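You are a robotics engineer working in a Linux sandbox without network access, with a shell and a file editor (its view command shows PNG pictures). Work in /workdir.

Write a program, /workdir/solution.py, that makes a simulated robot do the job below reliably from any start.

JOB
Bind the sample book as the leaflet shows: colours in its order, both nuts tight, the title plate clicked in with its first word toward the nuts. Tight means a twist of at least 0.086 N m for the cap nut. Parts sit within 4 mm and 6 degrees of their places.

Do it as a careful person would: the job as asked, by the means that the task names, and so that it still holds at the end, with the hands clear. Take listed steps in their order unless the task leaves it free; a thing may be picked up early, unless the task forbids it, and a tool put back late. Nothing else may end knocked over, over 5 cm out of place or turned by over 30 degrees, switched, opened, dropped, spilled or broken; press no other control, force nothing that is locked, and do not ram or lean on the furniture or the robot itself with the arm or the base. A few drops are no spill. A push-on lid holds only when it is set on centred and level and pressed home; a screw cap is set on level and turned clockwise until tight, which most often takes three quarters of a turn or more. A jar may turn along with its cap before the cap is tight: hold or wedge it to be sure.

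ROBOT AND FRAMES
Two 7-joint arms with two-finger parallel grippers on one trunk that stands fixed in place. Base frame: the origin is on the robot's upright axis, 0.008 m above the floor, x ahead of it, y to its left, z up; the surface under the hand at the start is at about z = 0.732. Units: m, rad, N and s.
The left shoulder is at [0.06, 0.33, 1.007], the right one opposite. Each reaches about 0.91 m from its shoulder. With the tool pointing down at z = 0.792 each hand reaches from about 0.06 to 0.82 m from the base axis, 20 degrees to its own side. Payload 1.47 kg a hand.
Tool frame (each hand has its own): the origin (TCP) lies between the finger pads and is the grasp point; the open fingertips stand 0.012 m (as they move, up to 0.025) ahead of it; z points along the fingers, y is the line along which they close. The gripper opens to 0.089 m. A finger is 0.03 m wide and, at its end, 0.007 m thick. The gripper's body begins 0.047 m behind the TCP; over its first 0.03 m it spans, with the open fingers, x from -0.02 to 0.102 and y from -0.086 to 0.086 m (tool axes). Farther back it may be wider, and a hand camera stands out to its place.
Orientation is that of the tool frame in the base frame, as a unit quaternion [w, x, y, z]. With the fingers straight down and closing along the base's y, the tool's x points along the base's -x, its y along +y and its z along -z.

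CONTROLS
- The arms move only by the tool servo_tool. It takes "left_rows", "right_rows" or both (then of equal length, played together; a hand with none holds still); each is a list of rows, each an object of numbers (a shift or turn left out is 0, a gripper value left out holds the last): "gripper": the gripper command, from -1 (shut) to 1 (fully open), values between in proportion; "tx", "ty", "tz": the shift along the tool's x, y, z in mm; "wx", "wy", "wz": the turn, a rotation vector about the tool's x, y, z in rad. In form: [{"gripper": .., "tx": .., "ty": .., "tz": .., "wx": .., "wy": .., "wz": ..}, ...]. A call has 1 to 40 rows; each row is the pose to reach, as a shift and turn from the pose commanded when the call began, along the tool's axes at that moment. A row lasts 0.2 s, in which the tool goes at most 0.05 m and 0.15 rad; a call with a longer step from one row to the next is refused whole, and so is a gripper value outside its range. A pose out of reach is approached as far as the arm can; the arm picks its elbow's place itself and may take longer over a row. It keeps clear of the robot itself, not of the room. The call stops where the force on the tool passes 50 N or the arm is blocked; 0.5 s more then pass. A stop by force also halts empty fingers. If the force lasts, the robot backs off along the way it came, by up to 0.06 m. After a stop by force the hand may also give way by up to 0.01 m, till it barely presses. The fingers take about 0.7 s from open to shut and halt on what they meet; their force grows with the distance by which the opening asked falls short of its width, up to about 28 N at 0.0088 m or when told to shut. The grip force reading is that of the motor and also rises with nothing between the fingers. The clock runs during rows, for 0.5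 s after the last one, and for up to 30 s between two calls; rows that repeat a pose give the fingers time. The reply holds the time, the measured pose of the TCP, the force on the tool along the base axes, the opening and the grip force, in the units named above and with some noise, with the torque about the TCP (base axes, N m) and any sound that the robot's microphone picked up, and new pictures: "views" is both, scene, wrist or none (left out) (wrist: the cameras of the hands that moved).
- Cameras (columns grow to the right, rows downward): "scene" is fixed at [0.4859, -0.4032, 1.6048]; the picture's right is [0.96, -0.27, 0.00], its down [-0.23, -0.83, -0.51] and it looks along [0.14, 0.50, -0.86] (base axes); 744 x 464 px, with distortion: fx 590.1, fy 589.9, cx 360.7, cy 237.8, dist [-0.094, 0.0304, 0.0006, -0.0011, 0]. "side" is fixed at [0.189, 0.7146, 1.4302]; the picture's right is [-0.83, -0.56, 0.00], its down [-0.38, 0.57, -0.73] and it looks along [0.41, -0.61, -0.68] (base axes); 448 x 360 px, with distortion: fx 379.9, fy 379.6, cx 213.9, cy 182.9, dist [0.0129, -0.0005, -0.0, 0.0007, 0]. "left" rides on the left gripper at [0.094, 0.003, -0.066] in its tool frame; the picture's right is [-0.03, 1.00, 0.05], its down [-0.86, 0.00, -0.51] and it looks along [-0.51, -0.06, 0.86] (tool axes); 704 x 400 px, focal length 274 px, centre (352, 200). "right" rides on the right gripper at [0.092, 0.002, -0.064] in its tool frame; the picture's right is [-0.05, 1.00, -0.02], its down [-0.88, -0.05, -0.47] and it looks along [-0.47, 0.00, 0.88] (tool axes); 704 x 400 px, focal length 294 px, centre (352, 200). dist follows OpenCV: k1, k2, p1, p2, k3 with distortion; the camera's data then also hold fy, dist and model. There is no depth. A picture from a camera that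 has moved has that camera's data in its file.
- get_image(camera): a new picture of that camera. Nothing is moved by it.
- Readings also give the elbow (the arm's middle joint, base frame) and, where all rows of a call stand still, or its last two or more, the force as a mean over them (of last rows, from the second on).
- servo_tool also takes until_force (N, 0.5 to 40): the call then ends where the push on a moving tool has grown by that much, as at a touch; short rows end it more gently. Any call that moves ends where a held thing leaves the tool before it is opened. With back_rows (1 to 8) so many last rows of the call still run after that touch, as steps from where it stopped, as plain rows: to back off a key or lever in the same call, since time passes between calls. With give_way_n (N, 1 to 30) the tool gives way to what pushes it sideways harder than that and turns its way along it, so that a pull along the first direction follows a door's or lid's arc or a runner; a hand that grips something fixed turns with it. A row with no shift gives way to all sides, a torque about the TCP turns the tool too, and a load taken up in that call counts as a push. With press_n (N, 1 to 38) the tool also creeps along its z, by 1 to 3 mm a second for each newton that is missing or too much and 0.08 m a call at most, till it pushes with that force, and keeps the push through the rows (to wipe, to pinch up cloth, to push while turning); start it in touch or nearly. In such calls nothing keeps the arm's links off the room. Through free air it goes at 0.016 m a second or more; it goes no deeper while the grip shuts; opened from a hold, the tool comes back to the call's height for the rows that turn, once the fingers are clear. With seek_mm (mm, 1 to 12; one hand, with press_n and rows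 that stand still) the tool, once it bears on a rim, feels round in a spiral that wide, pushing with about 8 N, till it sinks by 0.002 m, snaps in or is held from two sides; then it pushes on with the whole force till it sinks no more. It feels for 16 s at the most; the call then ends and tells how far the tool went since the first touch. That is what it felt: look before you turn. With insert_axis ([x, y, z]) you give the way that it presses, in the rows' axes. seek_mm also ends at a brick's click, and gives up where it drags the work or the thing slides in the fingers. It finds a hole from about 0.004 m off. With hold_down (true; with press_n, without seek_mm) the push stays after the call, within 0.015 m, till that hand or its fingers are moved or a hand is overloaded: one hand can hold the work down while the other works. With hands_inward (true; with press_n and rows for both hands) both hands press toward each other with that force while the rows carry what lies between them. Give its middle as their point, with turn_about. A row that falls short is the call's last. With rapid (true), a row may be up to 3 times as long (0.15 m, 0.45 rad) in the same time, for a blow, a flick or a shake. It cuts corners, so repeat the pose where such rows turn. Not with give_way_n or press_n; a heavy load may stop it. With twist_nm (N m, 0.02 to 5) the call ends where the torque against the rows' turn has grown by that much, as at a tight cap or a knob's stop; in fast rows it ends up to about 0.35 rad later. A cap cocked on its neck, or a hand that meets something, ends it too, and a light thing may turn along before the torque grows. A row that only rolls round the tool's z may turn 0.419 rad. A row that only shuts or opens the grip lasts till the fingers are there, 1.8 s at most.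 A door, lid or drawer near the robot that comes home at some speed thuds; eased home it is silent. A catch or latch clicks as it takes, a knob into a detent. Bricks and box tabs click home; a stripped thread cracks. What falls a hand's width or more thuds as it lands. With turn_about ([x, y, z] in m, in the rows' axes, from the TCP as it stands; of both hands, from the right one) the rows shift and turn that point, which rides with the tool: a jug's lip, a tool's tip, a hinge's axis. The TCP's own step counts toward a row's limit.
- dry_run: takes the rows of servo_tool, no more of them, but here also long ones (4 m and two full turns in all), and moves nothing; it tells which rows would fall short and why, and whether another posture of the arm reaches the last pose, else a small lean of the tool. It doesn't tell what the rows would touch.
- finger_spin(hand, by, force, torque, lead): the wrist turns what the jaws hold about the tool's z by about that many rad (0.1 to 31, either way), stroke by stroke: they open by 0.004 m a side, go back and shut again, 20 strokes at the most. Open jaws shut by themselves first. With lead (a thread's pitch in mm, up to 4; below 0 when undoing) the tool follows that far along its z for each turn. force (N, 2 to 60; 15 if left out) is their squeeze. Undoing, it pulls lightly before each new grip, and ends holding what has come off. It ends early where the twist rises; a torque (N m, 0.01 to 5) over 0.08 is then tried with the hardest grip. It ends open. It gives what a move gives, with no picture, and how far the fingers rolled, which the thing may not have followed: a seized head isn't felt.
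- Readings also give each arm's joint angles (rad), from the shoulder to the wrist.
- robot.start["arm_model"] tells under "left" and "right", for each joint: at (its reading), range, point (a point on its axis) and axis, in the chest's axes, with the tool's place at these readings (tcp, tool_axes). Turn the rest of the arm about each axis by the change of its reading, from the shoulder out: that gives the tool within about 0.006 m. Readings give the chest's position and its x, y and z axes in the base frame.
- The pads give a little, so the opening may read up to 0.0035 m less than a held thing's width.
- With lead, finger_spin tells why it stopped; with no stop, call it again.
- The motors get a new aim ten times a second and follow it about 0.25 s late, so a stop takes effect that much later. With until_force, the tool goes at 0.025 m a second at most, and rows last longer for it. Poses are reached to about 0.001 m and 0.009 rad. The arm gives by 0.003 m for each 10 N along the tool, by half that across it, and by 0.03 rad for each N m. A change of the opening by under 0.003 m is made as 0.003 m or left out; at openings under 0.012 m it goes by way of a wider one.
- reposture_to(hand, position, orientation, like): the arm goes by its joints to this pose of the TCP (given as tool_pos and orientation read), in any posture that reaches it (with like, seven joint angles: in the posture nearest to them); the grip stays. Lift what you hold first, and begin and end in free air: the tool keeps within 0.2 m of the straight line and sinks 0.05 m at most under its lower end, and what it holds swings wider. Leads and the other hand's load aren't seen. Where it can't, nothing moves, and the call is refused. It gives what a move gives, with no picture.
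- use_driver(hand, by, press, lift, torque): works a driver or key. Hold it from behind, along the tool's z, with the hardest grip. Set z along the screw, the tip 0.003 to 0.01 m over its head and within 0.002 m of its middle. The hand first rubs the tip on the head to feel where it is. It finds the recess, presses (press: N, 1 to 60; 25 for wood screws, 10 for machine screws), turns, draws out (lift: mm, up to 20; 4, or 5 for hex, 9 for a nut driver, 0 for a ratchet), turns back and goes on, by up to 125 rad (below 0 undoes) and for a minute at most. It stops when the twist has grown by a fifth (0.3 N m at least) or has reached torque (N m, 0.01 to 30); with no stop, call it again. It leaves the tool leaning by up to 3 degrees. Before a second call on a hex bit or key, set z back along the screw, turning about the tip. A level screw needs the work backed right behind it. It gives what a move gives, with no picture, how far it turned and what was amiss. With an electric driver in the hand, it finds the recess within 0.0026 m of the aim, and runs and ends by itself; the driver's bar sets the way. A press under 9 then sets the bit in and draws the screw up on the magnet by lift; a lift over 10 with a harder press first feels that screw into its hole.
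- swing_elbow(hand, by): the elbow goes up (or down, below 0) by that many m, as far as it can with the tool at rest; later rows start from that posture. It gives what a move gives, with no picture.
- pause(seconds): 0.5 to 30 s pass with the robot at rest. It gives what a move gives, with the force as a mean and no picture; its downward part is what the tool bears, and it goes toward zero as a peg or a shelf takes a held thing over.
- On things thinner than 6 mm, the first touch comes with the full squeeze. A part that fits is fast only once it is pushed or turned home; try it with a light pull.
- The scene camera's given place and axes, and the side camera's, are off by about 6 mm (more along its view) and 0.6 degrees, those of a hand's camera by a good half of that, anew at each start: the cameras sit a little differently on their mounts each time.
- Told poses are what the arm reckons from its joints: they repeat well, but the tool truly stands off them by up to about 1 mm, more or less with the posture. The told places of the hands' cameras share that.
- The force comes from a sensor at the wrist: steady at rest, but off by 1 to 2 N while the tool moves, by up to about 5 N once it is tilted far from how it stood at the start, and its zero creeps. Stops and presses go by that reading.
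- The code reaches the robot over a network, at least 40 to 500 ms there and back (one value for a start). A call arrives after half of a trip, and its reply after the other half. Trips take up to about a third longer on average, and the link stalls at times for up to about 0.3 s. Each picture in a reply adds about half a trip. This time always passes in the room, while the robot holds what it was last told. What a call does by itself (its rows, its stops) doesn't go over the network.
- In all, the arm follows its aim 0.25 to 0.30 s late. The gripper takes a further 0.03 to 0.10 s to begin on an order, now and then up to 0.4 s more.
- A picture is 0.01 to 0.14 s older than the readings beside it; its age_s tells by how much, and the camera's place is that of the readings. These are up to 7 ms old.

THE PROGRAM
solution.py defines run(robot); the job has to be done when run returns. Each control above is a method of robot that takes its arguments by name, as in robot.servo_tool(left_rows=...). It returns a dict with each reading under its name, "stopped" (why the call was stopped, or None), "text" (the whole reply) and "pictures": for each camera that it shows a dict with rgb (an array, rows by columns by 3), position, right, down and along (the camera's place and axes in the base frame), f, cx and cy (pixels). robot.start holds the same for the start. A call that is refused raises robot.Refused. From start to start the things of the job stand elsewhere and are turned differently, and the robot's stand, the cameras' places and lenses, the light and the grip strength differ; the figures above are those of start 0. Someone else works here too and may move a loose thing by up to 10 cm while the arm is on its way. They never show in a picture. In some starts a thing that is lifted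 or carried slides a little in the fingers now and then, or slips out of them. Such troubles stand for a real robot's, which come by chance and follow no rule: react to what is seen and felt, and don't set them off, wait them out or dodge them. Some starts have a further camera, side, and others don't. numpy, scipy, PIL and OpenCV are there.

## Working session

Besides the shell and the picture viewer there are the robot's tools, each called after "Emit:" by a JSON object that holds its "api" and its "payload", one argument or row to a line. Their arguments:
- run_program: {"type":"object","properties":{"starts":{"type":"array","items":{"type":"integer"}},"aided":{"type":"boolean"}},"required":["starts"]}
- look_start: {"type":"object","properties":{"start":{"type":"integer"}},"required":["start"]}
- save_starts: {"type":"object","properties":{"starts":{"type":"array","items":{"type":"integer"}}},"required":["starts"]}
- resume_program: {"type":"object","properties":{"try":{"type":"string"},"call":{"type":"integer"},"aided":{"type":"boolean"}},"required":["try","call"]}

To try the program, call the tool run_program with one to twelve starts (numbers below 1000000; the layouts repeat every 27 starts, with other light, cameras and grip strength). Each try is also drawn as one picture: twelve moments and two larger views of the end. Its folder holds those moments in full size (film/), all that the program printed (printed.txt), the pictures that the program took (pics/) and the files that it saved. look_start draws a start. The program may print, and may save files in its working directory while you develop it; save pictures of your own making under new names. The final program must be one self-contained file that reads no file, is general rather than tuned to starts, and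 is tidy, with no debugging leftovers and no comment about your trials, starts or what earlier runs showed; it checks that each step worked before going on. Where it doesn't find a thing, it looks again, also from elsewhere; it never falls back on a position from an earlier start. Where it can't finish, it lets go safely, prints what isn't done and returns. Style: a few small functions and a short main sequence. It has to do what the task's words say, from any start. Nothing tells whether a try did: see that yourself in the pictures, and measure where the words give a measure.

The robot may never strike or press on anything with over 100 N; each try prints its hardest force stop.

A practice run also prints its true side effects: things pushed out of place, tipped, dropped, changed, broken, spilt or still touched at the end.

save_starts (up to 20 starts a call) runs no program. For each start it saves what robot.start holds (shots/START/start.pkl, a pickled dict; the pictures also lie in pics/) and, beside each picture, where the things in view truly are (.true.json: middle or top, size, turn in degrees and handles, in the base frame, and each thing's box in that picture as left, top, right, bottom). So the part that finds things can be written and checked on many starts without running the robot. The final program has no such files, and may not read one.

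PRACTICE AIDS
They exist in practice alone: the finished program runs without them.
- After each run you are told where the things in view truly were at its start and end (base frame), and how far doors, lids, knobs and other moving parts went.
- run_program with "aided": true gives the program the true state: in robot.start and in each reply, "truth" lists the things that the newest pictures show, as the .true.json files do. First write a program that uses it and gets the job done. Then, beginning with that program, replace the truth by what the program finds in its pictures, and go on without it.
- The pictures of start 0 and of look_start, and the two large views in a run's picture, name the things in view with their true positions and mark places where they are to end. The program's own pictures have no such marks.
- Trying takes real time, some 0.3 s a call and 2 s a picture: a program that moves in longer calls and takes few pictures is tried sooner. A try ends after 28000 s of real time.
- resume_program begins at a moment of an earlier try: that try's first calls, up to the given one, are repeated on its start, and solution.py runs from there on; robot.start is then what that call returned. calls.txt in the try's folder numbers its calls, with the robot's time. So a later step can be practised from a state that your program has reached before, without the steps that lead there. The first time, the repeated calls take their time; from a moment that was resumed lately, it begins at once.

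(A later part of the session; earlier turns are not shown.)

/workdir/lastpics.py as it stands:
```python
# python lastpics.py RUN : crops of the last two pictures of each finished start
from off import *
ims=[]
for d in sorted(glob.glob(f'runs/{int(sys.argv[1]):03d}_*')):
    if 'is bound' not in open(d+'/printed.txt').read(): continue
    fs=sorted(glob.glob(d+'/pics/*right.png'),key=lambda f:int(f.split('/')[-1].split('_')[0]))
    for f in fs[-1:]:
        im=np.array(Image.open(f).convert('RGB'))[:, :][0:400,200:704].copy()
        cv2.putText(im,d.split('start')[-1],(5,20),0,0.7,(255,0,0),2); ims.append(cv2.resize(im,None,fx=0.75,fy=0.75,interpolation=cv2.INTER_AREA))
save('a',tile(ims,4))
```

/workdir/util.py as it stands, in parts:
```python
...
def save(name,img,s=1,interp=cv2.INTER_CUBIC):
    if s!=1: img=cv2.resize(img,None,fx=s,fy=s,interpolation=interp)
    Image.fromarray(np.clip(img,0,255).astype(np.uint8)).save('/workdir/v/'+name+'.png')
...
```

Emit:
{"api": "run_program", "payload": {
  "starts": [144,145,152,153,154,155,156,157,158,159,160,161]
}}

```text
start 144: the program ran to its end; ended at 1614 s after 646 calls; force stops 0; side effects: none; picture: runs/059_start144/film.png
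truly, at the start (base frame, m): back cover middle [0.592, 0.166, 0.764], turned -137.0 degrees; green sample leaf middle [0.757, 0.35, 0.76], turned 98.0 degrees; spacer middle [0.668, 0.025, 0.757], turned 96.0 degrees; red sample leaf middle [0.611, 0.506, 0.76], turned 91.0 degrees; spacer middle [0.745, -0.146, 0.757], turned 87.0 degrees; blue sample leaf middle [0.608, 0.358, 0.76], turned 87.0 degrees; spacer middle [0.667, -0.08, 0.757], turned 61.0 degrees; yellow sample leaf middle [0.689, 0.506, 0.76], turned -95.0 degrees; spacer middle [0.664, -0.141, 0.757], turned 83.0 degrees; purple sample leaf middle [0.53, 0.51, 0.76], turned -85.0 degrees; spacer middle [0.75, 0.027, 0.757], turned 105.0 degrees; orange sample leaf middle [0.528, 0.353, 0.76], turned 86.0 degrees; spacer middle [0.756, -0.033, 0.757], turned -84.0 degrees; black sample leaf middle [0.685, 0.354, 0.76], turned 98.0 degrees; spacer middle [0.752, -0.086, 0.757], turned -106.0 degrees; front cover middle [0.769, 0.509, 0.76], turned -105.0 degrees
truly, at the end (base frame, m): back cover middle [0.39, 0.033, 0.764], turned 89.0 degrees; green sample leaf middle [0.39, 0.033, 0.745], turned 89.0 degrees; spacer middle [0.389, -0.017, 0.755], turned 89.0 degrees; red sample leaf middle [0.39, 0.033, 0.75], turned 89.0 degrees; spacer middle [0.388, -0.017, 0.759], turned 88.0 degrees; blue sample leaf middle [0.39, 0.033, 0.755], turned 89.0 degrees; spacer middle [0.388, -0.017, 0.75], turned 89.0 degrees; yellow sample leaf middle [0.39, 0.033, 0.76], turned 88.0 degrees; spacer middle [0.388, -0.017, 0.764], turned 88.0 degrees; purple sample leaf middle [0.39, 0.033, 0.765], turned 88.0 degrees; spacer middle [0.389, -0.017, 0.746], turned 89.0 degrees; orange sample leaf middle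 [0.39, 0.033, 0.77], turned 88.0 degrees; spacer middle [0.388, -0.017, 0.768], turned -92.0 degrees; black sample leaf middle [0.39, 0.033, 0.775], turned 88.0 degrees; spacer middle [0.389, -0.017, 0.773], turned -92.0 degrees; front cover middle [0.39, 0.033, 0.78], turned 88.0 degrees
The book is bound.

start 145: the program ran to its end; ended at 1710 s after 812 calls; force stops 0; side effects: none; picture: runs/059_start145/film.png
truly, at the start (base frame, m): back cover middle [0.636, -0.015, 0.773], turned 141.0 degrees; green sample leaf middle [0.558, 0.207, 0.765], turned 66.0 degrees; spacer middle [0.616, -0.162, 0.764], turned 113.0 degrees; red sample leaf middle [0.75, 0.321, 0.765], turned 73.0 degrees; spacer middle [0.739, -0.299, 0.764], turned 111.0 degrees; blue sample leaf middle [0.825, 0.291, 0.765], turned 83.0 degrees; spacer middle [0.639, -0.258, 0.764], turned 77.0 degrees; yellow sample leaf middle [0.631, 0.178, 0.765], turned 77.0 degrees; spacer middle [0.647, -0.31, 0.764], turned -85.0 degrees; purple sample leaf middle [0.704, 0.164, 0.765], turned 84.0 degrees; spacer middle [0.71, -0.145, 0.764], turned -118.0 degrees; orange sample leaf middle [0.783, 0.138, 0.765], turned 71.0 degrees; spacer middle [0.714, -0.199, 0.764], turned -73.0 degrees; black sample leaf middle [0.674, 0.338, 0.765], turned -104.0 degrees; spacer middle [0.722, -0.248, 0.764], turned -46.0 degrees; front cover middle [0.599, 0.354, 0.765], turned 67.0 degrees
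truly, at the end (base frame, m): back cover middle [0.394, 0.043, 0.773], turned 89.0 degrees; green sample leaf middle [0.393, 0.042, 0.753], turned 90.0 degrees; spacer middle [0.393, -0.011, 0.753], turned 90.0 degrees; red sample leaf middle [0.393, 0.043, 0.758], turned 89.0 degrees; spacer middle [0.393, -0.011, 0.782], turned 89.0 degrees; blue sample leaf middle [0.394, 0.043, 0.763], turned 89.0 degrees; spacer middle [0.393, -0.011, 0.758], turned 89.0 degrees; yellow sample leaf middle [0.394, 0.043, 0.768], turned 89.0 degrees; spacer middle [0.393, -0.011, 0.763], turned -91.0 degrees; purple sample leaf middle [0.394, 0.042, 0.773], turned 89.0 degrees; spacer middle [0.393, -0.011, 0.778], turned -91.0 degrees; orange sample leaf middle [0.394, 0.043, 0.779], turned 89.0 degrees; spacer middle [0.393, -0.011, 0.773], turned -91.0 degrees; black sample leaf middle [0.394, 0.042, 0.784], turned 89.0 degrees; spacer middle [0.393, -0.011, 0.768], turned -91.0 degrees; front cover middle [0.395, 0.043, 0.79], turned 89.0 degrees
second nut: the fingers did not close on the nut
second nut: the right arm fell short (stopped in row 16 (right hand): the held thing left the tool; the commanded pose is now the measured one)
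second nut: the fingers find no room beside the part
The book is bound.

start 152: the program ran to its end; ended at 1712 s after 645 calls; force stops 0; side effects: none; picture: runs/059_start152/film.png
truly, at the start (base frame, m): back cover middle [0.662, 0.057, 0.759], turned -3.0 degrees; green sample leaf middle [0.834, 0.423, 0.753], turned 88.0 degrees; spacer middle [0.751, -0.239, 0.752], turned 84.0 degrees; red sample leaf middle [0.651, 0.275, 0.753], turned 83.0 degrees; spacer middle [0.681, -0.117, 0.752], turned 114.0 degrees; blue sample leaf middle [0.815, 0.26, 0.753], turned 87.0 degrees; spacer middle [0.673, -0.176, 0.752], turned 55.0 degrees; yellow sample leaf middle [0.59, 0.445, 0.753], turned 85.0 degrees; spacer middle [0.662, -0.227, 0.752], turned 57.0 degrees; purple sample leaf middle [0.576, 0.289, 0.753], turned -109.0 degrees; spacer middle [0.771, -0.084, 0.752], turned -84.0 degrees; orange sample leaf middle [0.752, 0.425, 0.753], turned -88.0 degrees; spacer middle [0.763, -0.131, 0.752], turned 97.0 degrees; black sample leaf middle [0.675, 0.436, 0.753], turned -95.0 degrees; spacer middle [0.755, -0.187, 0.752], turned -112.0 degrees; front cover middle [0.732, 0.271, 0.753], turned -87.0 degrees
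truly, at the end (base frame, m): back cover middle [0.396, 0.029, 0.759], turned 90.0 degrees; green sample leaf middle [0.396, 0.029, 0.739], turned 90.0 degrees; spacer middle [0.395, -0.022, 0.74], turned 90.0 degrees; red sample leaf middle [0.396, 0.028, 0.744], turned 90.0 degrees; spacer middle [0.395, -0.022, 0.749], turned 90.0 degrees; blue sample leaf middle [0.396, 0.029, 0.749], turned 90.0 degrees; spacer middle [0.395, -0.022, 0.758], turned 89.0 degrees; yellow sample leaf middle [0.395, 0.029, 0.754], turned 90.0 degrees; spacer middle [0.395, -0.022, 0.763], turned 90.0 degrees; purple sample leaf middle [0.396, 0.029, 0.759], turned 89.0 degrees; spacer middle [0.396, -0.022, 0.767], turned -90.0 degrees; orange sample leaf middle [0.396, 0.029, 0.764], turned 89.0 degrees; spacer middle [0.396, -0.022, 0.754], turned 90.0 degrees; black sample leaf middle [0.395, 0.028, 0.769], turned 90.0 degrees; spacer middle [0.395, -0.022, 0.745], turned -90.0 degrees; front cover middle [0.396, 0.029, 0.775], turned 90.0 degrees
The book is bound.

start 153: the program ran to its end; ended at 1546 s after 685 calls; force stops 0; side effects: none; picture: runs/059_start153/film.png
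truly, at the start (base frame, m): back cover middle [0.577, 0.07, 0.77], turned 15.0 degrees; green sample leaf middle [0.648, 0.234, 0.764], turned 85.0 degrees; spacer middle [0.635, -0.096, 0.763], turned -71.0 degrees; red sample leaf middle [0.694, 0.382, 0.764], turned 89.0 degrees; spacer middle [0.618, -0.141, 0.763], turned -101.0 degrees; blue sample leaf middle [0.729, 0.209, 0.764], turned 99.0 degrees; spacer middle [0.664, -0.272, 0.763], turned 65.0 degrees; yellow sample leaf middle [0.494, 0.275, 0.764], turned 68.0 degrees; spacer middle [0.583, -0.242, 0.763], turned -82.0 degrees; purple sample leaf middle [0.573, 0.251, 0.764], turned 77.0 degrees; spacer middle [0.714, -0.119, 0.763], turned 41.0 degrees; orange sample leaf middle [0.543, 0.425, 0.764], turned 79.0 degrees; spacer middle [0.702, -0.166, 0.763], turned -121.0 degrees; black sample leaf middle [0.62, 0.401, 0.764], turned 88.0 degrees; spacer middle [0.68, -0.216, 0.763], turned -93.0 degrees; front cover middle [0.772, 0.354, 0.764], turned 84.0 degrees
truly, at the end (base frame, m): back cover middle [0.398, 0.035, 0.769], turned 89.0 degrees; green sample leaf middle [0.398, 0.034, 0.75], turned 89.0 degrees; spacer middle [0.398, -0.016, 0.774], turned -91.0 degrees; red sample leaf middle [0.398, 0.034, 0.755], turned 89.0 degrees; spacer middle [0.397, -0.016, 0.76], turned -91.0 degrees; blue sample leaf middle [0.398, 0.034, 0.76], turned 89.0 degrees; spacer middle [0.397, -0.016, 0.769], turned 89.0 degrees; yellow sample leaf middle [0.398, 0.034, 0.765], turned 89.0 degrees; spacer middle [0.398, -0.016, 0.778], turned -92.0 degrees; purple sample leaf middle [0.399, 0.034, 0.77], turned 89.0 degrees; spacer middle [0.398, -0.016, 0.765], turned 89.0 degrees; orange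 sample leaf middle [0.398, 0.034, 0.775], turned 89.0 degrees; spacer middle [0.397, -0.016, 0.756], turned -91.0 degrees; black sample leaf middle [0.398, 0.034, 0.78], turned 89.0 degrees; spacer middle [0.397, -0.016, 0.751], turned -91.0 degrees; front cover middle [0.399, 0.035, 0.785], turned 88.0 degrees
second nut: the fingers did not close on the nut
The book is bound.

start 154: the program ran to its end; ended at 1541 s after 665 calls; force stops 0; side effects: none; picture: runs/059_start154/film.png
truly, at the start (base frame, m): back cover middle [0.581, 0.07, 0.773], turned 17.0 degrees; green sample leaf middle [0.529, 0.48, 0.767], turned 65.0 degrees; spacer middle [0.637, -0.018, 0.767], turned 112.0 degrees; red sample leaf middle [0.511, 0.32, 0.767], turned 68.0 degrees; spacer middle [0.641, -0.068, 0.767], turned 123.0 degrees; blue sample leaf middle [0.774, 0.455, 0.767], turned -103.0 degrees; spacer middle [0.645, -0.122, 0.767], turned -65.0 degrees; yellow sample leaf middle [0.689, 0.457, 0.767], turned 75.0 degrees; spacer middle [0.648, -0.182, 0.767], turned 84.0 degrees; purple sample leaf middle [0.679, 0.302, 0.767], turned 76.0 degrees; spacer middle [0.724, -0.011, 0.767], turned -84.0 degrees; orange sample leaf middle [0.609, 0.465, 0.767], turned 78.0 degrees; spacer middle [0.72, -0.067, 0.767], turned -91.0 degrees; black sample leaf middle [0.756, 0.292, 0.767], turned 66.0 degrees; spacer middle [0.738, -0.167, 0.767], turned -92.0 degrees; front cover middle [0.593, 0.306, 0.768], turned 61.0 degrees
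truly, at the end (base frame, m): back cover middle [0.399, 0.036, 0.773], turned 85.0 degrees; green sample leaf middle [0.4, 0.036, 0.754], turned 85.0 degrees; spacer middle [0.395, -0.016, 0.759], turned 85.0 degrees; red sample leaf middle [0.399, 0.036, 0.759], turned 85.0 degrees; spacer middle [0.395, -0.016, 0.764], turned 85.0 degrees; blue sample leaf middle [0.399, 0.036, 0.764], turned 85.0 degrees; spacer middle [0.395, -0.016, 0.773], turned -95.0 degrees; yellow sample leaf middle [0.399, 0.036, 0.769], turned 85.0 degrees; spacer middle [0.395, -0.016, 0.755], turned 85.0 degrees; purple sample leaf middle [0.399, 0.035, 0.774], turned 85.0 degrees; spacer middle [0.395, -0.015, 0.768], turned -95.0 degrees; orange sample leaf middle [0.399, 0.036, 0.779], turned 85.0 degrees; spacer middle [0.395, -0.016, 0.782], turned -95.0 degrees; black sample leaf middle [0.4, 0.035, 0.784], turned 85.0 degrees; spacer middle [0.395, -0.015, 0.778], turned -95.0 degrees; front cover middle [0.4, 0.036, 0.79], turned 85.0 degrees
The book is bound.

start 155: the program ran to its end; ended at 1804 s after 699 calls; force stops 0; side effects: none; picture: runs/059_start155/film.png
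truly, at the start (base frame, m): back cover middle [0.608, 0.089, 0.76], turned -106.0 degrees; green sample leaf middle [0.764, 0.426, 0.753], turned 71.0 degrees; spacer middle [0.664, -0.069, 0.752], turned 86.0 degrees; red sample leaf middle [0.61, 0.457, 0.753], turned -115.0 degrees; spacer middle [0.667, -0.12, 0.752], turned 87.0 degrees; blue sample leaf middle [0.646, 0.289, 0.753], turned -101.0 degrees; spacer middle [0.674, -0.17, 0.752], turned -86.0 degrees; yellow sample leaf middle [0.689, 0.441, 0.753], turned 64.0 degrees; spacer middle [0.68, -0.228, 0.752], turned 112.0 degrees; purple sample leaf middle [0.571, 0.302, 0.753], turned 84.0 degrees; spacer middle [0.744, -0.062, 0.752], turned 81.0 degrees; orange sample leaf middle [0.791, 0.249, 0.753], turned 74.0 degrees; spacer middle [0.762, -0.224, 0.752], turned 101.0 degrees; black sample leaf middle [0.837, 0.412, 0.753], turned 70.0 degrees; spacer middle [0.758, -0.164, 0.752], turned 69.0 degrees; front cover middle [0.721, 0.268, 0.754], turned -105.0 degrees
truly, at the end (base frame, m): back cover middle [0.398, 0.042, 0.76], turned 90.0 degrees; green sample leaf middle [0.398, 0.041, 0.739], turned 90.0 degrees; spacer middle [0.398, -0.012, 0.74], turned 90.0 degrees; red sample leaf middle [0.398, 0.041, 0.744], turned 90.0 degrees; spacer middle [0.398, -0.012, 0.75], turned 90.0 degrees; blue sample leaf middle [0.398, 0.041, 0.75], turned 90.0 degrees; spacer middle [0.398, -0.012, 0.745], turned -90.0 degrees; yellow sample leaf middle [0.398, 0.041, 0.755], turned 90.0 degrees; spacer middle [0.398, -0.012, 0.755], turned 90.0 degrees; purple sample leaf middle [0.398, 0.041, 0.76], turned 90.0 degrees; spacer middle [0.398, -0.012, 0.769], turned 90.0 degrees; orange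 sample leaf middle [0.398, 0.041, 0.765], turned 90.0 degrees; spacer middle [0.398, -0.012, 0.759], turned 90.0 degrees; black sample leaf middle [0.398, 0.041, 0.771], turned 90.0 degrees; spacer middle [0.398, -0.012, 0.764], turned 90.0 degrees; front cover middle [0.399, 0.041, 0.776], turned 90.0 degrees
The book is bound.

start 156: the program ran to its end; ended at 1555 s after 675 calls; force stops 0; side effects: none; picture: runs/059_start156/film.png
truly, at the start (base frame, m): back cover middle [0.611, -0.093, 0.772], turned 2.0 degrees; green sample leaf middle [0.566, 0.326, 0.766], turned 83.0 degrees; spacer middle [0.643, -0.181, 0.766], turned 86.0 degrees; red sample leaf middle [0.532, 0.166, 0.766], turned 73.0 degrees; spacer middle [0.635, -0.228, 0.766], turned 95.0 degrees; blue sample leaf middle [0.807, 0.273, 0.766], turned -107.0 degrees; spacer middle [0.633, -0.283, 0.766], turned -92.0 degrees; yellow sample leaf middle [0.725, 0.291, 0.766], turned 73.0 degrees; spacer middle [0.628, -0.33, 0.766], turned -99.0 degrees; purple sample leaf middle [0.772, 0.11, 0.766], turned 81.0 degrees; spacer middle [0.707, -0.341, 0.766], turned -94.0 degrees; orange sample leaf middle [0.616, 0.153, 0.766], turned 85.0 degrees; spacer middle [0.728, -0.239, 0.766], turned -83.0 degrees; black sample leaf middle [0.645, 0.307, 0.766], turned -103.0 degrees; spacer middle [0.72, -0.293, 0.766], turned 100.0 degrees; front cover middle [0.694, 0.135, 0.767], turned 70.0 degrees
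truly, at the end (base frame, m): back cover middle [0.39, 0.031, 0.772], turned 89.0 degrees; green sample leaf middle [0.39, 0.03, 0.753], turned 90.0 degrees; spacer middle [0.389, -0.02, 0.754], turned 90.0 degrees; red sample leaf middle [0.391, 0.03, 0.758], turned 90.0 degrees; spacer middle [0.39, -0.02, 0.758], turned 90.0 degrees; blue sample leaf middle [0.39, 0.031, 0.763], turned 89.0 degrees; spacer middle [0.39, -0.02, 0.772], turned -91.0 degrees; yellow sample leaf middle [0.39, 0.031, 0.768], turned 89.0 degrees; spacer middle [0.39, -0.02, 0.767], turned -91.0 degrees; purple sample leaf middle [0.391, 0.03, 0.773], turned 89.0 degrees; spacer middle [0.39, -0.02, 0.763], turned -91.0 degrees; orange sample leaf middle [0.391, 0.03, 0.778], turned 89.0 degrees; spacer middle [0.39, -0.02, 0.776], turned -91.0 degrees; black sample leaf middle [0.391, 0.03, 0.783], turned 89.0 degrees; spacer middle [0.39, -0.02, 0.781], turned 89.0 degrees; front cover middle [0.391, 0.031, 0.788], turned 89.0 degrees
The book is bound.

start 157: the program ran to its end; ended at 1106 s after 577 calls; force stops 0; side effects: none; picture: runs/059_start157/film.png
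truly, at the start (base frame, m): back cover middle [0.587, 0.142, 0.771], turned -7.0 degrees; green sample leaf middle [0.676, 0.444, 0.764], turned -80.0 degrees; spacer middle [0.764, -0.199, 0.765], turned 83.0 degrees; red sample leaf middle [0.598, 0.43, 0.764], turned 100.0 degrees; spacer middle [0.677, -0.096, 0.765], turned -70.0 degrees; blue sample leaf middle [0.754, 0.452, 0.764], turned 99.0 degrees; spacer middle [0.679, -0.157, 0.765], turned 79.0 degrees; yellow sample leaf middle [0.685, 0.277, 0.764], turned 87.0 degrees; spacer middle [0.681, -0.201, 0.765], turned 59.0 degrees; purple sample leaf middle [0.532, 0.269, 0.764], turned -84.0 degrees; spacer middle [0.759, -0.041, 0.765], turned -69.0 degrees; orange sample leaf middle [0.763, 0.283, 0.764], turned 98.0 degrees; spacer middle [0.758, -0.091, 0.765], turned 95.0 degrees; black sample leaf middle [0.518, 0.424, 0.764], turned 105.0 degrees; spacer middle [0.76, -0.146, 0.765], turned 81.0 degrees; front cover middle [0.609, 0.271, 0.764], turned 96.0 degrees
truly, at the end (base frame, m): back cover middle [0.391, 0.031, 0.771], turned 90.0 degrees; green sample leaf middle [0.391, 0.03, 0.752], turned 91.0 degrees; spacer middle [0.392, -0.021, 0.757], turned 91.0 degrees; red sample leaf middle [0.391, 0.03, 0.756], turned 91.0 degrees; spacer middle [0.391, -0.021, 0.776], turned -89.0 degrees; blue sample leaf middle [0.392, 0.03, 0.761], turned 90.0 degrees; spacer middle [0.392, -0.021, 0.771], turned 90.0 degrees; yellow sample leaf middle [0.391, 0.03, 0.766], turned 90.0 degrees; spacer middle [0.392, -0.021, 0.753], turned 91.0 degrees; purple sample leaf middle [0.391, 0.03, 0.77], turned 91.0 degrees; spacer middle [0.392, -0.021, 0.78], turned -90.0 degrees; orange sample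 leaf middle [0.391, 0.03, 0.775], turned 90.0 degrees; spacer middle [0.392, -0.021, 0.762], turned 91.0 degrees; black sample leaf middle [0.392, 0.03, 0.779], turned 91.0 degrees; spacer middle [0.392, -0.021, 0.766], turned 90.0 degrees; front cover middle [0.392, 0.031, 0.785], turned 90.0 degrees
brass strip: the right arm fell short (stopped in row 5 (right hand): the held thing left the tool; the commanded pose is now the measured one)
brass strip: the fingers find no room beside the part
brass strip: the fingers find no room beside the part
brass strip: no brass strip is to be seen
brass strip: the fingers find no room beside the part
Not done: brass strip, first nut, second nut, tightening the nuts, title plate

start 158: the program ran to its end; ended at 1445 s after 643 calls; force stops 0; side effects: none; picture: runs/059_start158/film.png
truly, at the start (base frame, m): back cover middle [0.554, 0.111, 0.766], turned -11.0 degrees; green sample leaf middle [0.727, 0.236, 0.759], turned 74.0 degrees; spacer middle [0.702, -0.228, 0.759], turned -81.0 degrees; red sample leaf middle [0.692, 0.395, 0.759], turned 77.0 degrees; spacer middle [0.613, -0.129, 0.759], turned 120.0 degrees; blue sample leaf middle [0.546, 0.43, 0.759], turned 77.0 degrees; spacer middle [0.616, -0.177, 0.759], turned 101.0 degrees; yellow sample leaf middle [0.585, 0.266, 0.759], turned 77.0 degrees; spacer middle [0.617, -0.23, 0.759], turned 99.0 degrees; purple sample leaf middle [0.618, 0.408, 0.759], turned 79.0 degrees; spacer middle [0.691, -0.073, 0.759], turned -76.0 degrees; orange sample leaf middle [0.761, 0.376, 0.759], turned 79.0 degrees; spacer middle [0.689, -0.127, 0.759], turned 97.0 degrees; black sample leaf middle [0.517, 0.28, 0.759], turned -100.0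 degrees; spacer middle [0.693, -0.179, 0.759], turned 73.0 degrees; front cover middle [0.654, 0.254, 0.759], turned -107.0 degrees
truly, at the end (base frame, m): back cover middle [0.395, 0.034, 0.765], turned 90.0 degrees; green sample leaf middle [0.395, 0.033, 0.746], turned 90.0 degrees; spacer middle [0.395, -0.018, 0.747], turned -90.0 degrees; red sample leaf middle [0.395, 0.033, 0.751], turned 90.0 degrees; spacer middle [0.395, -0.018, 0.774], turned 89.0 degrees; blue sample leaf middle [0.395, 0.033, 0.756], turned 90.0 degrees; spacer middle [0.395, -0.017, 0.756], turned 90.0 degrees; yellow sample leaf middle [0.396, 0.033, 0.761], turned 90.0 degrees; spacer middle [0.395, -0.017, 0.77], turned 90.0 degrees; purple sample leaf middle [0.395, 0.033, 0.766], turned 90.0 degrees; spacer middle [0.395, -0.017, 0.752], turned -90.0 degrees; orange sample leaf middle [0.395, 0.033, 0.771], turned 90.0 degrees; spacer middle [0.395, -0.017, 0.765], turned 90.0 degrees; black sample leaf middle [0.396, 0.033, 0.776], turned 89.0 degrees; spacer middle [0.395, -0.017, 0.761], turned 90.0 degrees; front cover middle [0.396, 0.033, 0.782], turned 89.0 degrees
The book is bound.

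start 159: the program ran to its end; ended at 1367 s after 645 calls; force stops 0; side effects: none; picture: runs/059_start159/film.png
truly, at the start (base frame, m): back cover middle [0.576, 0.136, 0.777], turned 155.0 degrees; green sample leaf middle [0.579, 0.452, 0.77], turned 71.0 degrees; spacer middle [0.631, -0.046, 0.767], turned -118.0 degrees; red sample leaf middle [0.716, 0.281, 0.77], turned 92.0 degrees; spacer middle [0.632, -0.1, 0.767], turned 98.0 degrees; blue sample leaf middle [0.476, 0.315, 0.77], turned 78.0 degrees; spacer middle [0.635, -0.158, 0.767], turned -105.0 degrees; yellow sample leaf middle [0.639, 0.296, 0.77], turned -97.0 degrees; spacer middle [0.635, -0.21, 0.767], turned 72.0 degrees; purple sample leaf middle [0.563, 0.306, 0.77], turned 80.0 degrees; spacer middle [0.714, -0.052, 0.767], turned 70.0 degrees; orange sample leaf middle [0.504, 0.464, 0.77], turned 62.0 degrees; spacer middle [0.721, -0.099, 0.767], turned -113.0 degrees; black sample leaf middle [0.737, 0.435, 0.77], turned -95.0 degrees; spacer middle [0.719, -0.156, 0.767], turned 68.0 degrees; front cover middle [0.66, 0.442, 0.77], turned 81.0 degrees
truly, at the end (base frame, m): back cover middle [0.395, 0.034, 0.776], turned 90.0 degrees; green sample leaf middle [0.395, 0.033, 0.756], turned 90.0 degrees; spacer middle [0.396, -0.02, 0.771], turned -90.0 degrees; red sample leaf middle [0.395, 0.034, 0.761], turned 90.0 degrees; spacer middle [0.395, -0.02, 0.762], turned 90.0 degrees; blue sample leaf middle [0.395, 0.034, 0.766], turned 90.0 degrees; spacer middle [0.396, -0.02, 0.786], turned -91.0 degrees; yellow sample leaf middle [0.395, 0.033, 0.772], turned 90.0 degrees; spacer middle [0.396, -0.02, 0.776], turned 90.0 degrees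; purple sample leaf middle [0.395, 0.033, 0.777], turned 90.0 degrees; spacer middle [0.396, -0.02, 0.757], turned 90.0 degrees; orange sample leaf middle [0.395, 0.033, 0.782], turned 90.0 degrees; spacer middle [0.396, -0.02, 0.781], turned -90.0 degrees; black sample leaf middle [0.395, 0.033, 0.787], turned 90.0 degrees; spacer middle [0.395, -0.02, 0.767], turned 90.0 degrees; front cover middle [0.396, 0.034, 0.793], turned 89.0 degrees
The book is bound.

start 160: the program ran to its end; ended at 1559 s after 676 calls; force stops 0; side effects: none; picture: runs/059_start160/film.png
truly, at the start (base frame, m): back cover middle [0.672, 0.038, 0.769], turned 166.0 degrees; green sample leaf middle [0.723, 0.264, 0.764], turned 68.0 degrees; spacer middle [0.675, -0.072, 0.761], turned -76.0 degrees; red sample leaf middle [0.852, 0.385, 0.764], turned -94.0 degrees; spacer middle [0.666, -0.127, 0.761], turned 86.0 degrees; blue sample leaf middle [0.689, 0.429, 0.764], turned -89.0 degrees; spacer middle [0.73, -0.247, 0.761], turned -108.0 degrees; yellow sample leaf middle [0.572, 0.309, 0.764], turned 68.0 degrees; spacer middle [0.751, -0.082, 0.761], turned -91.0 degrees; purple sample leaf middle [0.776, 0.406, 0.764], turned 84.0 degrees; spacer middle [0.744, -0.19, 0.761], turned 104.0 degrees; orange sample leaf middle [0.649, 0.284, 0.764], turned 71.0 degrees; spacer middle [0.743, -0.141, 0.761], turned 83.0 degrees; black sample leaf middle [0.798, 0.235, 0.764], turned 81.0 degrees; spacer middle [0.662, -0.176, 0.761], turned -131.0 degrees; front cover middle [0.62, 0.454, 0.764], turned 89.0 degrees
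truly, at the end (base frame, m): back cover middle [0.398, 0.036, 0.769], turned 82.0 degrees; green sample leaf middle [0.398, 0.035, 0.749], turned 82.0 degrees; spacer middle [0.39, -0.015, 0.755], turned -98.0 degrees; red sample leaf middle [0.398, 0.036, 0.754], turned 82.0 degrees; spacer middle [0.391, -0.016, 0.75], turned 82.0 degrees; blue sample leaf middle [0.398, 0.036, 0.759], turned 82.0 degrees; spacer middle [0.391, -0.015, 0.773], turned -98.0 degrees; yellow sample leaf middle [0.398, 0.036, 0.764], turned 81.0 degrees; spacer middle [0.39, -0.015, 0.759], turned -98.0 degrees; purple sample leaf middle [0.398, 0.035, 0.769], turned 82.0 degrees; spacer middle [0.39, -0.015, 0.778], turned 81.0 degrees; orange sample leaf middle [0.398, 0.036, 0.774], turned 82.0 degrees; spacer middle [0.391, -0.015, 0.768], turned 82.0 degrees; black sample leaf middle [0.398, 0.036, 0.779], turned 82.0 degrees; spacer middle [0.39, -0.015, 0.764], turned -99.0 degrees; front cover middle [0.399, 0.036, 0.785], turned 82.0 degrees
The book is bound.

start 161: the program ran to its end; ended at 1452 s after 654 calls; force stops 0; side effects: none; picture: runs/059_start161/film.png
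truly, at the start (base frame, m): back cover middle [0.545, 0.016, 0.764], turned 25.0 degrees; green sample leaf middle [0.677, 0.253, 0.757], turned 103.0 degrees; spacer middle [0.612, -0.091, 0.756], turned 89.0 degrees; red sample leaf middle [0.757, 0.261, 0.757], turned -83.0 degrees; spacer middle [0.713, -0.232, 0.756], turned -66.0 degrees; blue sample leaf middle [0.668, 0.396, 0.757], turned -87.0 degrees; spacer middle [0.622, -0.197, 0.756], turned -100.0 degrees; yellow sample leaf middle [0.512, 0.384, 0.757], turned 100.0 degrees; spacer middle [0.629, -0.243, 0.756], turned -84.0 degrees; purple sample leaf middle [0.591, 0.391, 0.757], turned 96.0 degrees; spacer middle [0.695, -0.079, 0.756], turned -70.0 degrees; orange sample leaf middle [0.747, 0.402, 0.757], turned -95.0 degrees; spacer middle [0.703, -0.136, 0.756], turned -86.0 degrees; black sample leaf middle [0.527, 0.236, 0.757], turned 108.0 degrees; spacer middle [0.708, -0.178, 0.756], turned 100.0 degrees; front cover middle [0.6, 0.243, 0.758], turned -74.0 degrees
truly, at the end (base frame, m): back cover middle [0.398, 0.033, 0.764], turned 87.0 degrees; green sample leaf middle [0.398, 0.032, 0.745], turned 87.0 degrees; spacer middle [0.395, -0.018, 0.745], turned 87.0 degrees; red sample leaf middle [0.398, 0.032, 0.749], turned 87.0 degrees; spacer middle [0.396, -0.018, 0.759], turned -93.0 degrees; blue sample leaf middle [0.398, 0.032, 0.754], turned 87.0 degrees; spacer middle [0.395, -0.018, 0.754], turned -93.0 degrees; yellow sample leaf middle [0.399, 0.032, 0.759], turned 87.0 degrees; spacer middle [0.396, -0.018, 0.768], turned -93.0 degrees; purple sample leaf middle [0.398, 0.032, 0.764], turned 87.0 degrees; spacer middle [0.395, -0.018, 0.772], turned -93.0 degrees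; orange sample leaf middle [0.399, 0.032, 0.769], turned 87.0 degrees; spacer middle [0.396, -0.018, 0.763], turned -93.0 degrees; black sample leaf middle [0.399, 0.032, 0.774], turned 87.0 degrees; spacer middle [0.395, -0.018, 0.75], turned 87.0 degrees; front cover middle [0.399, 0.033, 0.78], turned 87.0 degrees
The book is bound.
```

```bash
cd /workdir && cmp solution.py bak/final_059.py && echo same && python lastpics.py 59 && ls runs | tail -14 && cat runs/059_start157/printed.txt
```

```text
same
058_start150
058_start151
059_start144
059_start145
059_start152
059_start153
059_start154
059_start155
059_start156
059_start157
059_start158
059_start159
059_start160
059_start161
brass strip: the right arm fell short (stopped in row 5 (right hand): the held thing left the tool; the commanded pose is now the measured one)
brass strip: the fingers find no room beside the part
brass strip: the fingers find no room beside the part
brass strip: no brass strip is to be seen
brass strip: the fingers find no room beside the part
Not done: brass strip, first nut, second nut, tightening the nuts, title plate
```

View /workdir/runs/059_start157/film.png

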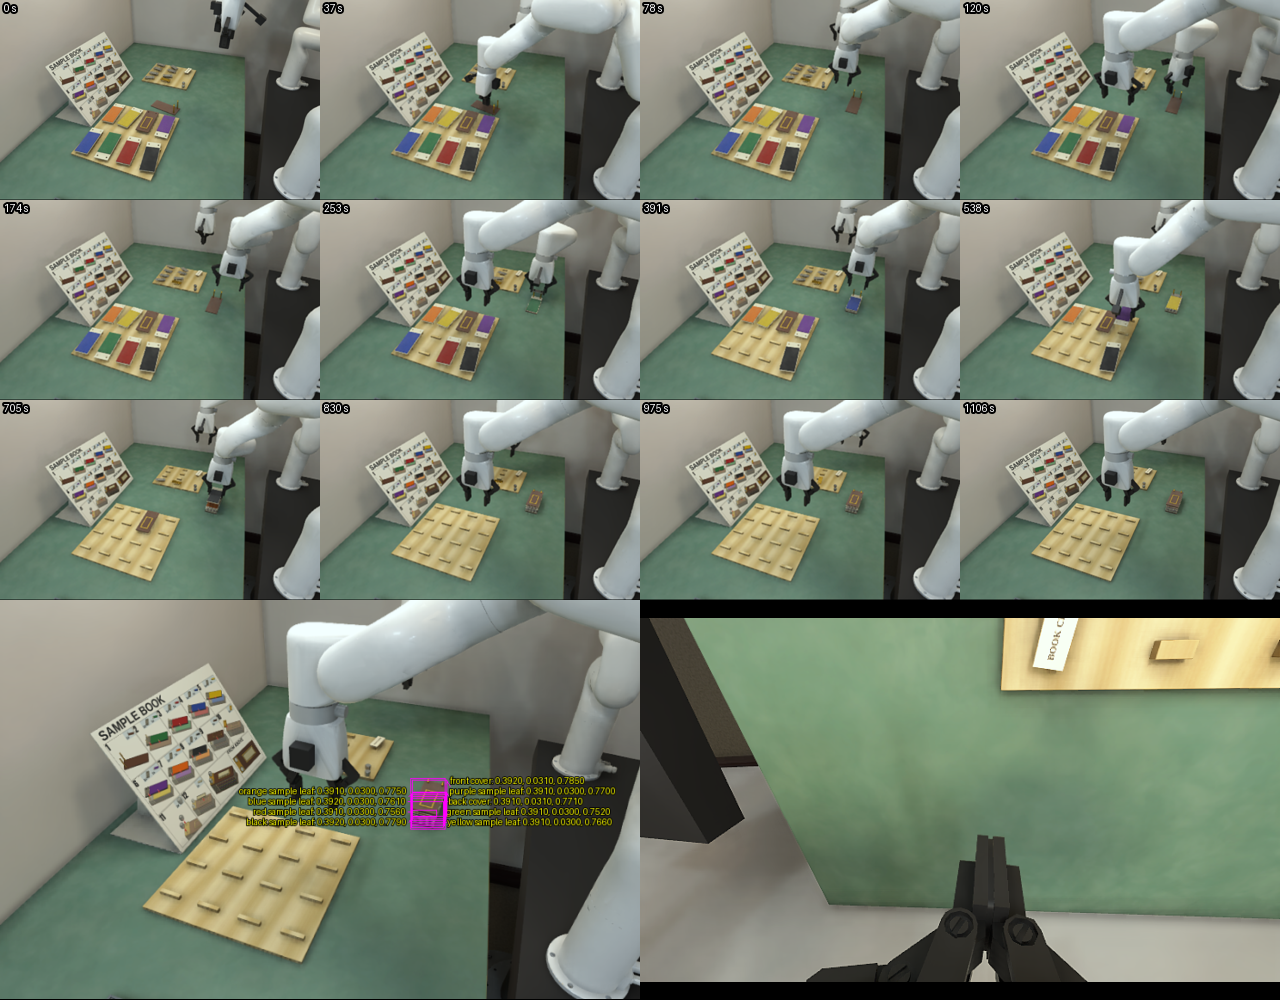

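View /workdir/v/a.png

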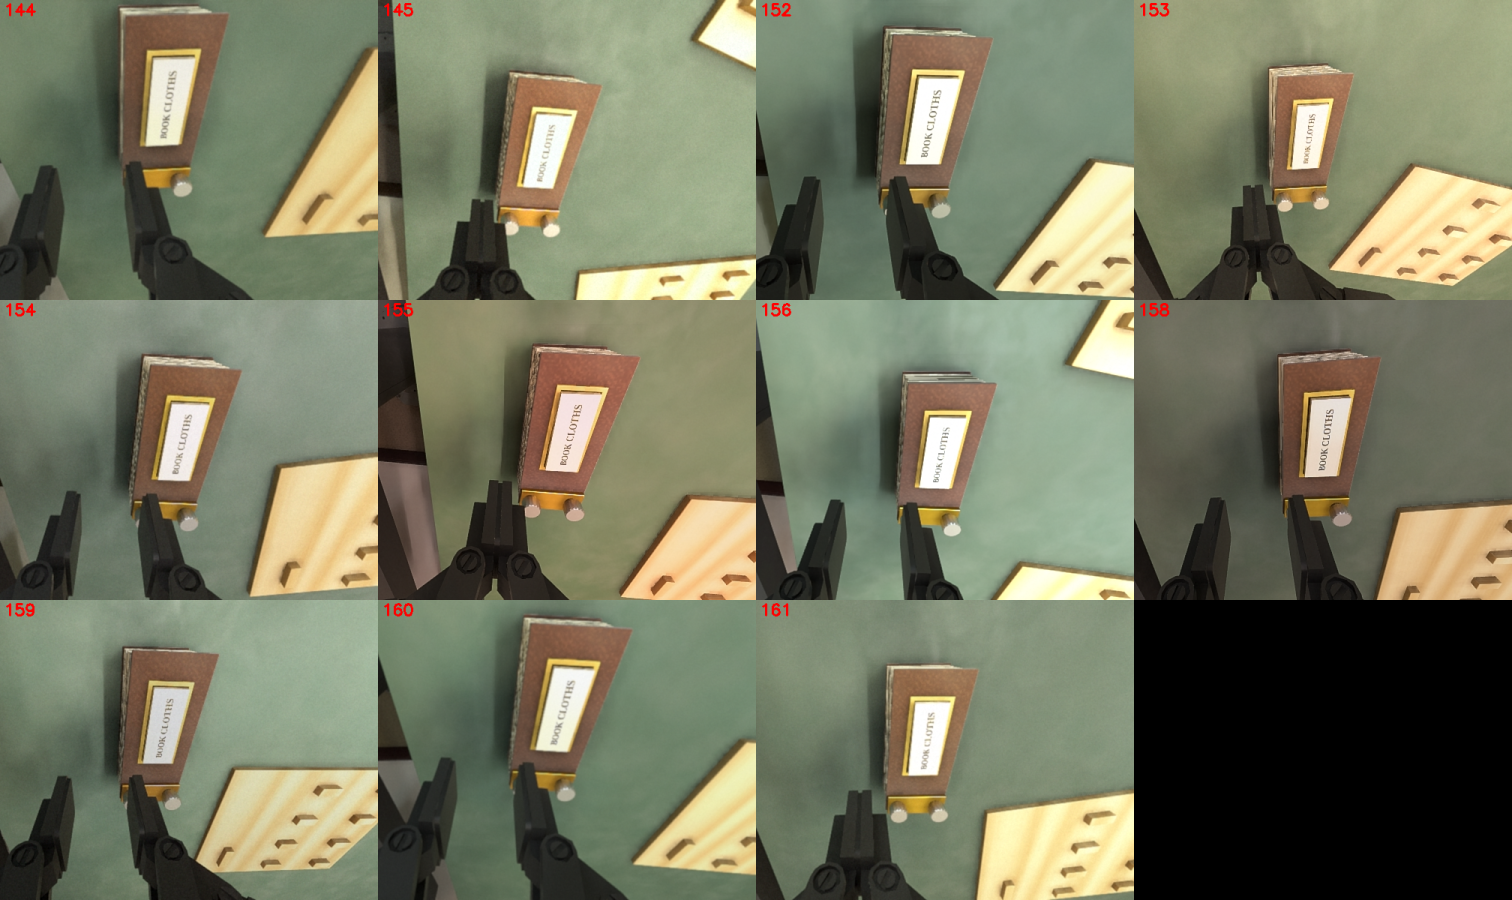

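```bash
cd /workdir && cat lastpics.py && ls runs/059_start157 && ls runs/059_start157/pics/*.png | tail -24 && wc -l solution.py src/*.py
```

```text
# python lastpics.py RUN : crops of the last two pictures of each finished start
from off import *
ims=[]
for d in sorted(glob.glob(f'runs/{int(sys.argv[1]):03d}_*')):
    if 'is bound' not in open(d+'/printed.txt').read(): continue
    fs=sorted(glob.glob(d+'/pics/*right.png'),key=lambda f:int(f.split('/')[-1].split('_')[0]))
    for f in fs[-1:]:
        im=np.array(Image.open(f).convert('RGB'))[:, :][0:400,200:704].copy()
        cv2.putText(im,d.split('start')[-1],(5,20),0,0.7,(255,0,0),2); ims.append(cv2.resize(im,None,fx=0.75,fy=0.75,interpolation=cv2.INTER_AREA))
save('a',tile(ims,4))
calls.txt
film
film.png
pics
printed.txt
solution.py
runs/059_start157/pics/549_right.png
runs/059_start157/pics/566_right.png
runs/059_start157/pics/568_right.png
runs/059_start157/pics/570_right.png
runs/059_start157/pics/572_right.png
runs/059_start157/pics/574_right.png
runs/059_start157/pics/576_right.png
runs/059_start157/pics/578_right.png
runs/059_start157/pics/581_right.png
runs/059_start157/pics/583_right.png
runs/059_start157/pics/585_right.png
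runs/059_start157/pics/587_right.png
runs/059_start157/pics/589_right.png
runs/059_start157/pics/591_right.png
runs/059_start157/pics/593_right.png
runs/059_start157/pics/595_right.png
runs/059_start157/pics/598_right.png
runs/059_start157/pics/600_right.png
runs/059_start157/pics/602_right.png
runs/059_start157/pics/605_right.png
runs/059_start157/pics/607_right.png
runs/059_start157/pics/609_right.png
runs/059_start157/pics/611_right.png
runs/059_start157/pics/613_right.png
  1447 solution.py
    66 src/a_core.py
    58 src/b_view.py
   423 src/c_vision.py
   114 src/d_arm.py
   516 src/e_job.py
   208 src/f_nuts.py
    91 src/g_main.py
  2923 total
```

```bash
cd /workdir && python - <<'E'
from off import *
d='runs/059_start157/pics/'
ims=[]
for n in (549,566,568,570,611,613):
    im=np.array(Image.open(d+f'{n}_right.png').convert('RGB')).copy()
    cv2.putText(im,str(n),(5,20),0,0.7,(255,0,0),2); ims.append(im)
save('b',tile(ims,2))
E
sed -n '545,572p' runs/059_start157/calls.txt | cut -c1-200
```

```text
545 1024.5 s get_image
546 1026.4 s servo_tool
547 1026.5 s get_image
548 1029.7 s servo_tool
549 1029.8 s get_image
550 1034.4 s servo_tool
551 1034.5 s get_image
552 1040.7 s servo_tool
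553 1040.8 s get_image
554 1045.1 s servo_tool
555 1045.2 s get_image
556 1051.7 s servo_tool
557 1051.8 s get_image
558 1057.0 s servo_tool
559 1061.0 s servo_tool
560 1062.2 s servo_tool
561 1066.1 s servo_tool
562 1070.1 s servo_tool
563 1071.4 s servo_tool
564 1073.2 s servo_tool
565 1077.3 s servo_tool
566 1078.5 s servo_tool
567 1080.4 s servo_tool
568 1084.4 s servo_tool
569 1085.7 s servo_tool
570 1089.1 s servo_tool
571 1091.9 s servo_tool
572 1093.3 s servo_tool
```

View /workdir/v/b.png

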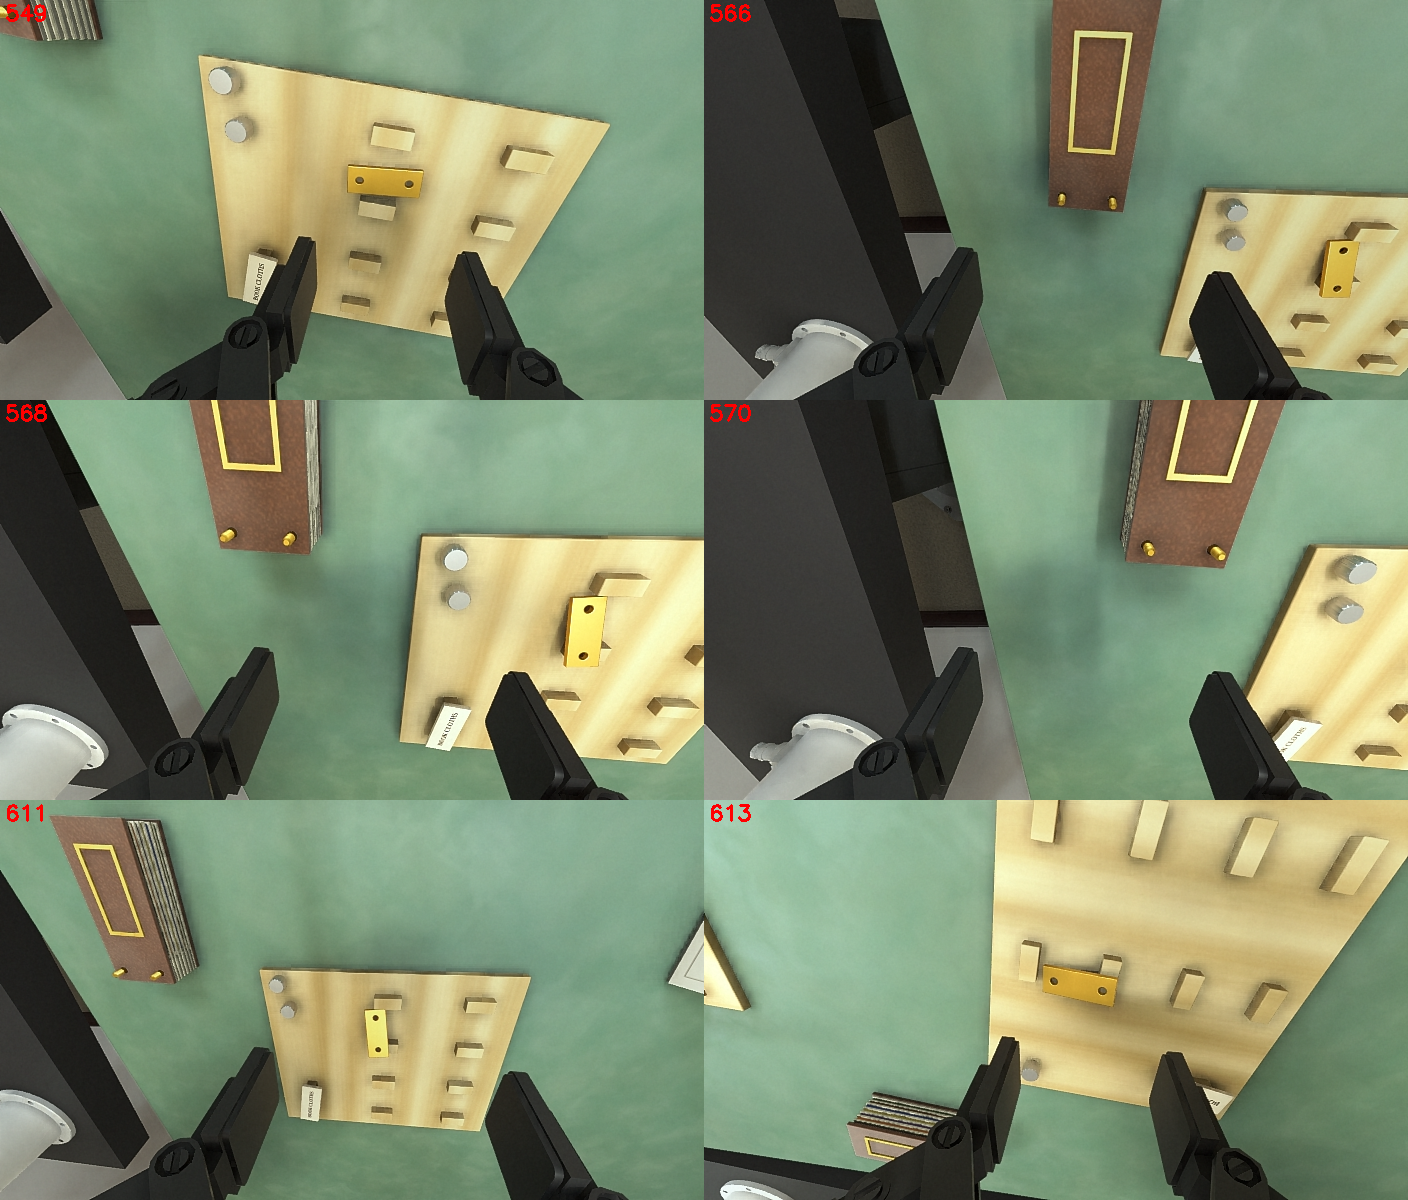

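```bash
cd /workdir && cmp solution.py runs/059_start161/solution.py && echo "same as tested" && python -m py_compile solution.py && grep -nE "^(import|from) " solution.py; grep -nE "\bopen\(|pickle|truth|imwrite|imread|\.save\(|np\.load" solution.py; grep -nE "0\.11\b" solution.py | head; tail -45 solution.py
```

```text
same as tested
7:from copy import copy
8:from dataclasses import dataclass, replace
9:from itertools import chain
11:import cv2
12:import numpy as np
13:from numpy.linalg import inv, norm
14:from scipy.optimize import linear_sum_assignment
15:from scipy.spatial.transform import Rotation
27:TIGHT = 0.11  # N m, safely over the 0.086 asked for
        except (Trouble, arm.robot.Refused) as trouble:
            print(f"withdrawing: {trouble}")


def attempt(bench, name, step, arm, *details):
    """Tries a step a few times; tells whether it worked."""
    for turn in range(5):
        bench.retrying = turn > 0
        try:
            step(bench, arm, *details)
            return True
        except (Trouble, arm.robot.Refused) as trouble:
            print(f"{name}: {trouble}")
        finally:
            withdraw(bench.right)
            withdraw(bench.left)
    return False


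def plan(left, right):
    steps = [("reading the leaflet", study_leaflet, left),
             ("back cover", lay_out_back_cover, left),
             ("finding the leaves", gather_leaves, left),
             ("finding the spacers", gather_spacers, right)]
    for number in range(LEAF_COUNT):
        steps += [(f"leaf {number + 1}", add_layer, left, "leaf", number),
                  (f"spacer {number + 1}", add_layer, right, "spacer")]
    return steps + [("front cover", add_layer, left, "front cover"),
                    ("brass strip", add_layer, right, "brass strip"),
                    ("pushing back the leaves' board", return_board, left),
                    ("pushing back the spacers' board", return_board, right),
                    ("first nut", screw_on, right),
                    ("second nut", screw_on, right),
                    ("tightening the nuts", tighten, right),
                    ("title plate", click_in_title, right)]


def run(robot):
    bench = Bench(Arm(robot, "left"), Arm(robot, "right"))
    steps = plan(bench.left, bench.right)
    while steps and attempt(bench, *steps[0]):
        steps.pop(0)
    undone = [name for name, step, *details in steps
              if not (step is return_board and attempt(bench, name, step, *details))]
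    print("Not done: " + ", ".join(undone) if undone else "The book is bound.")
```

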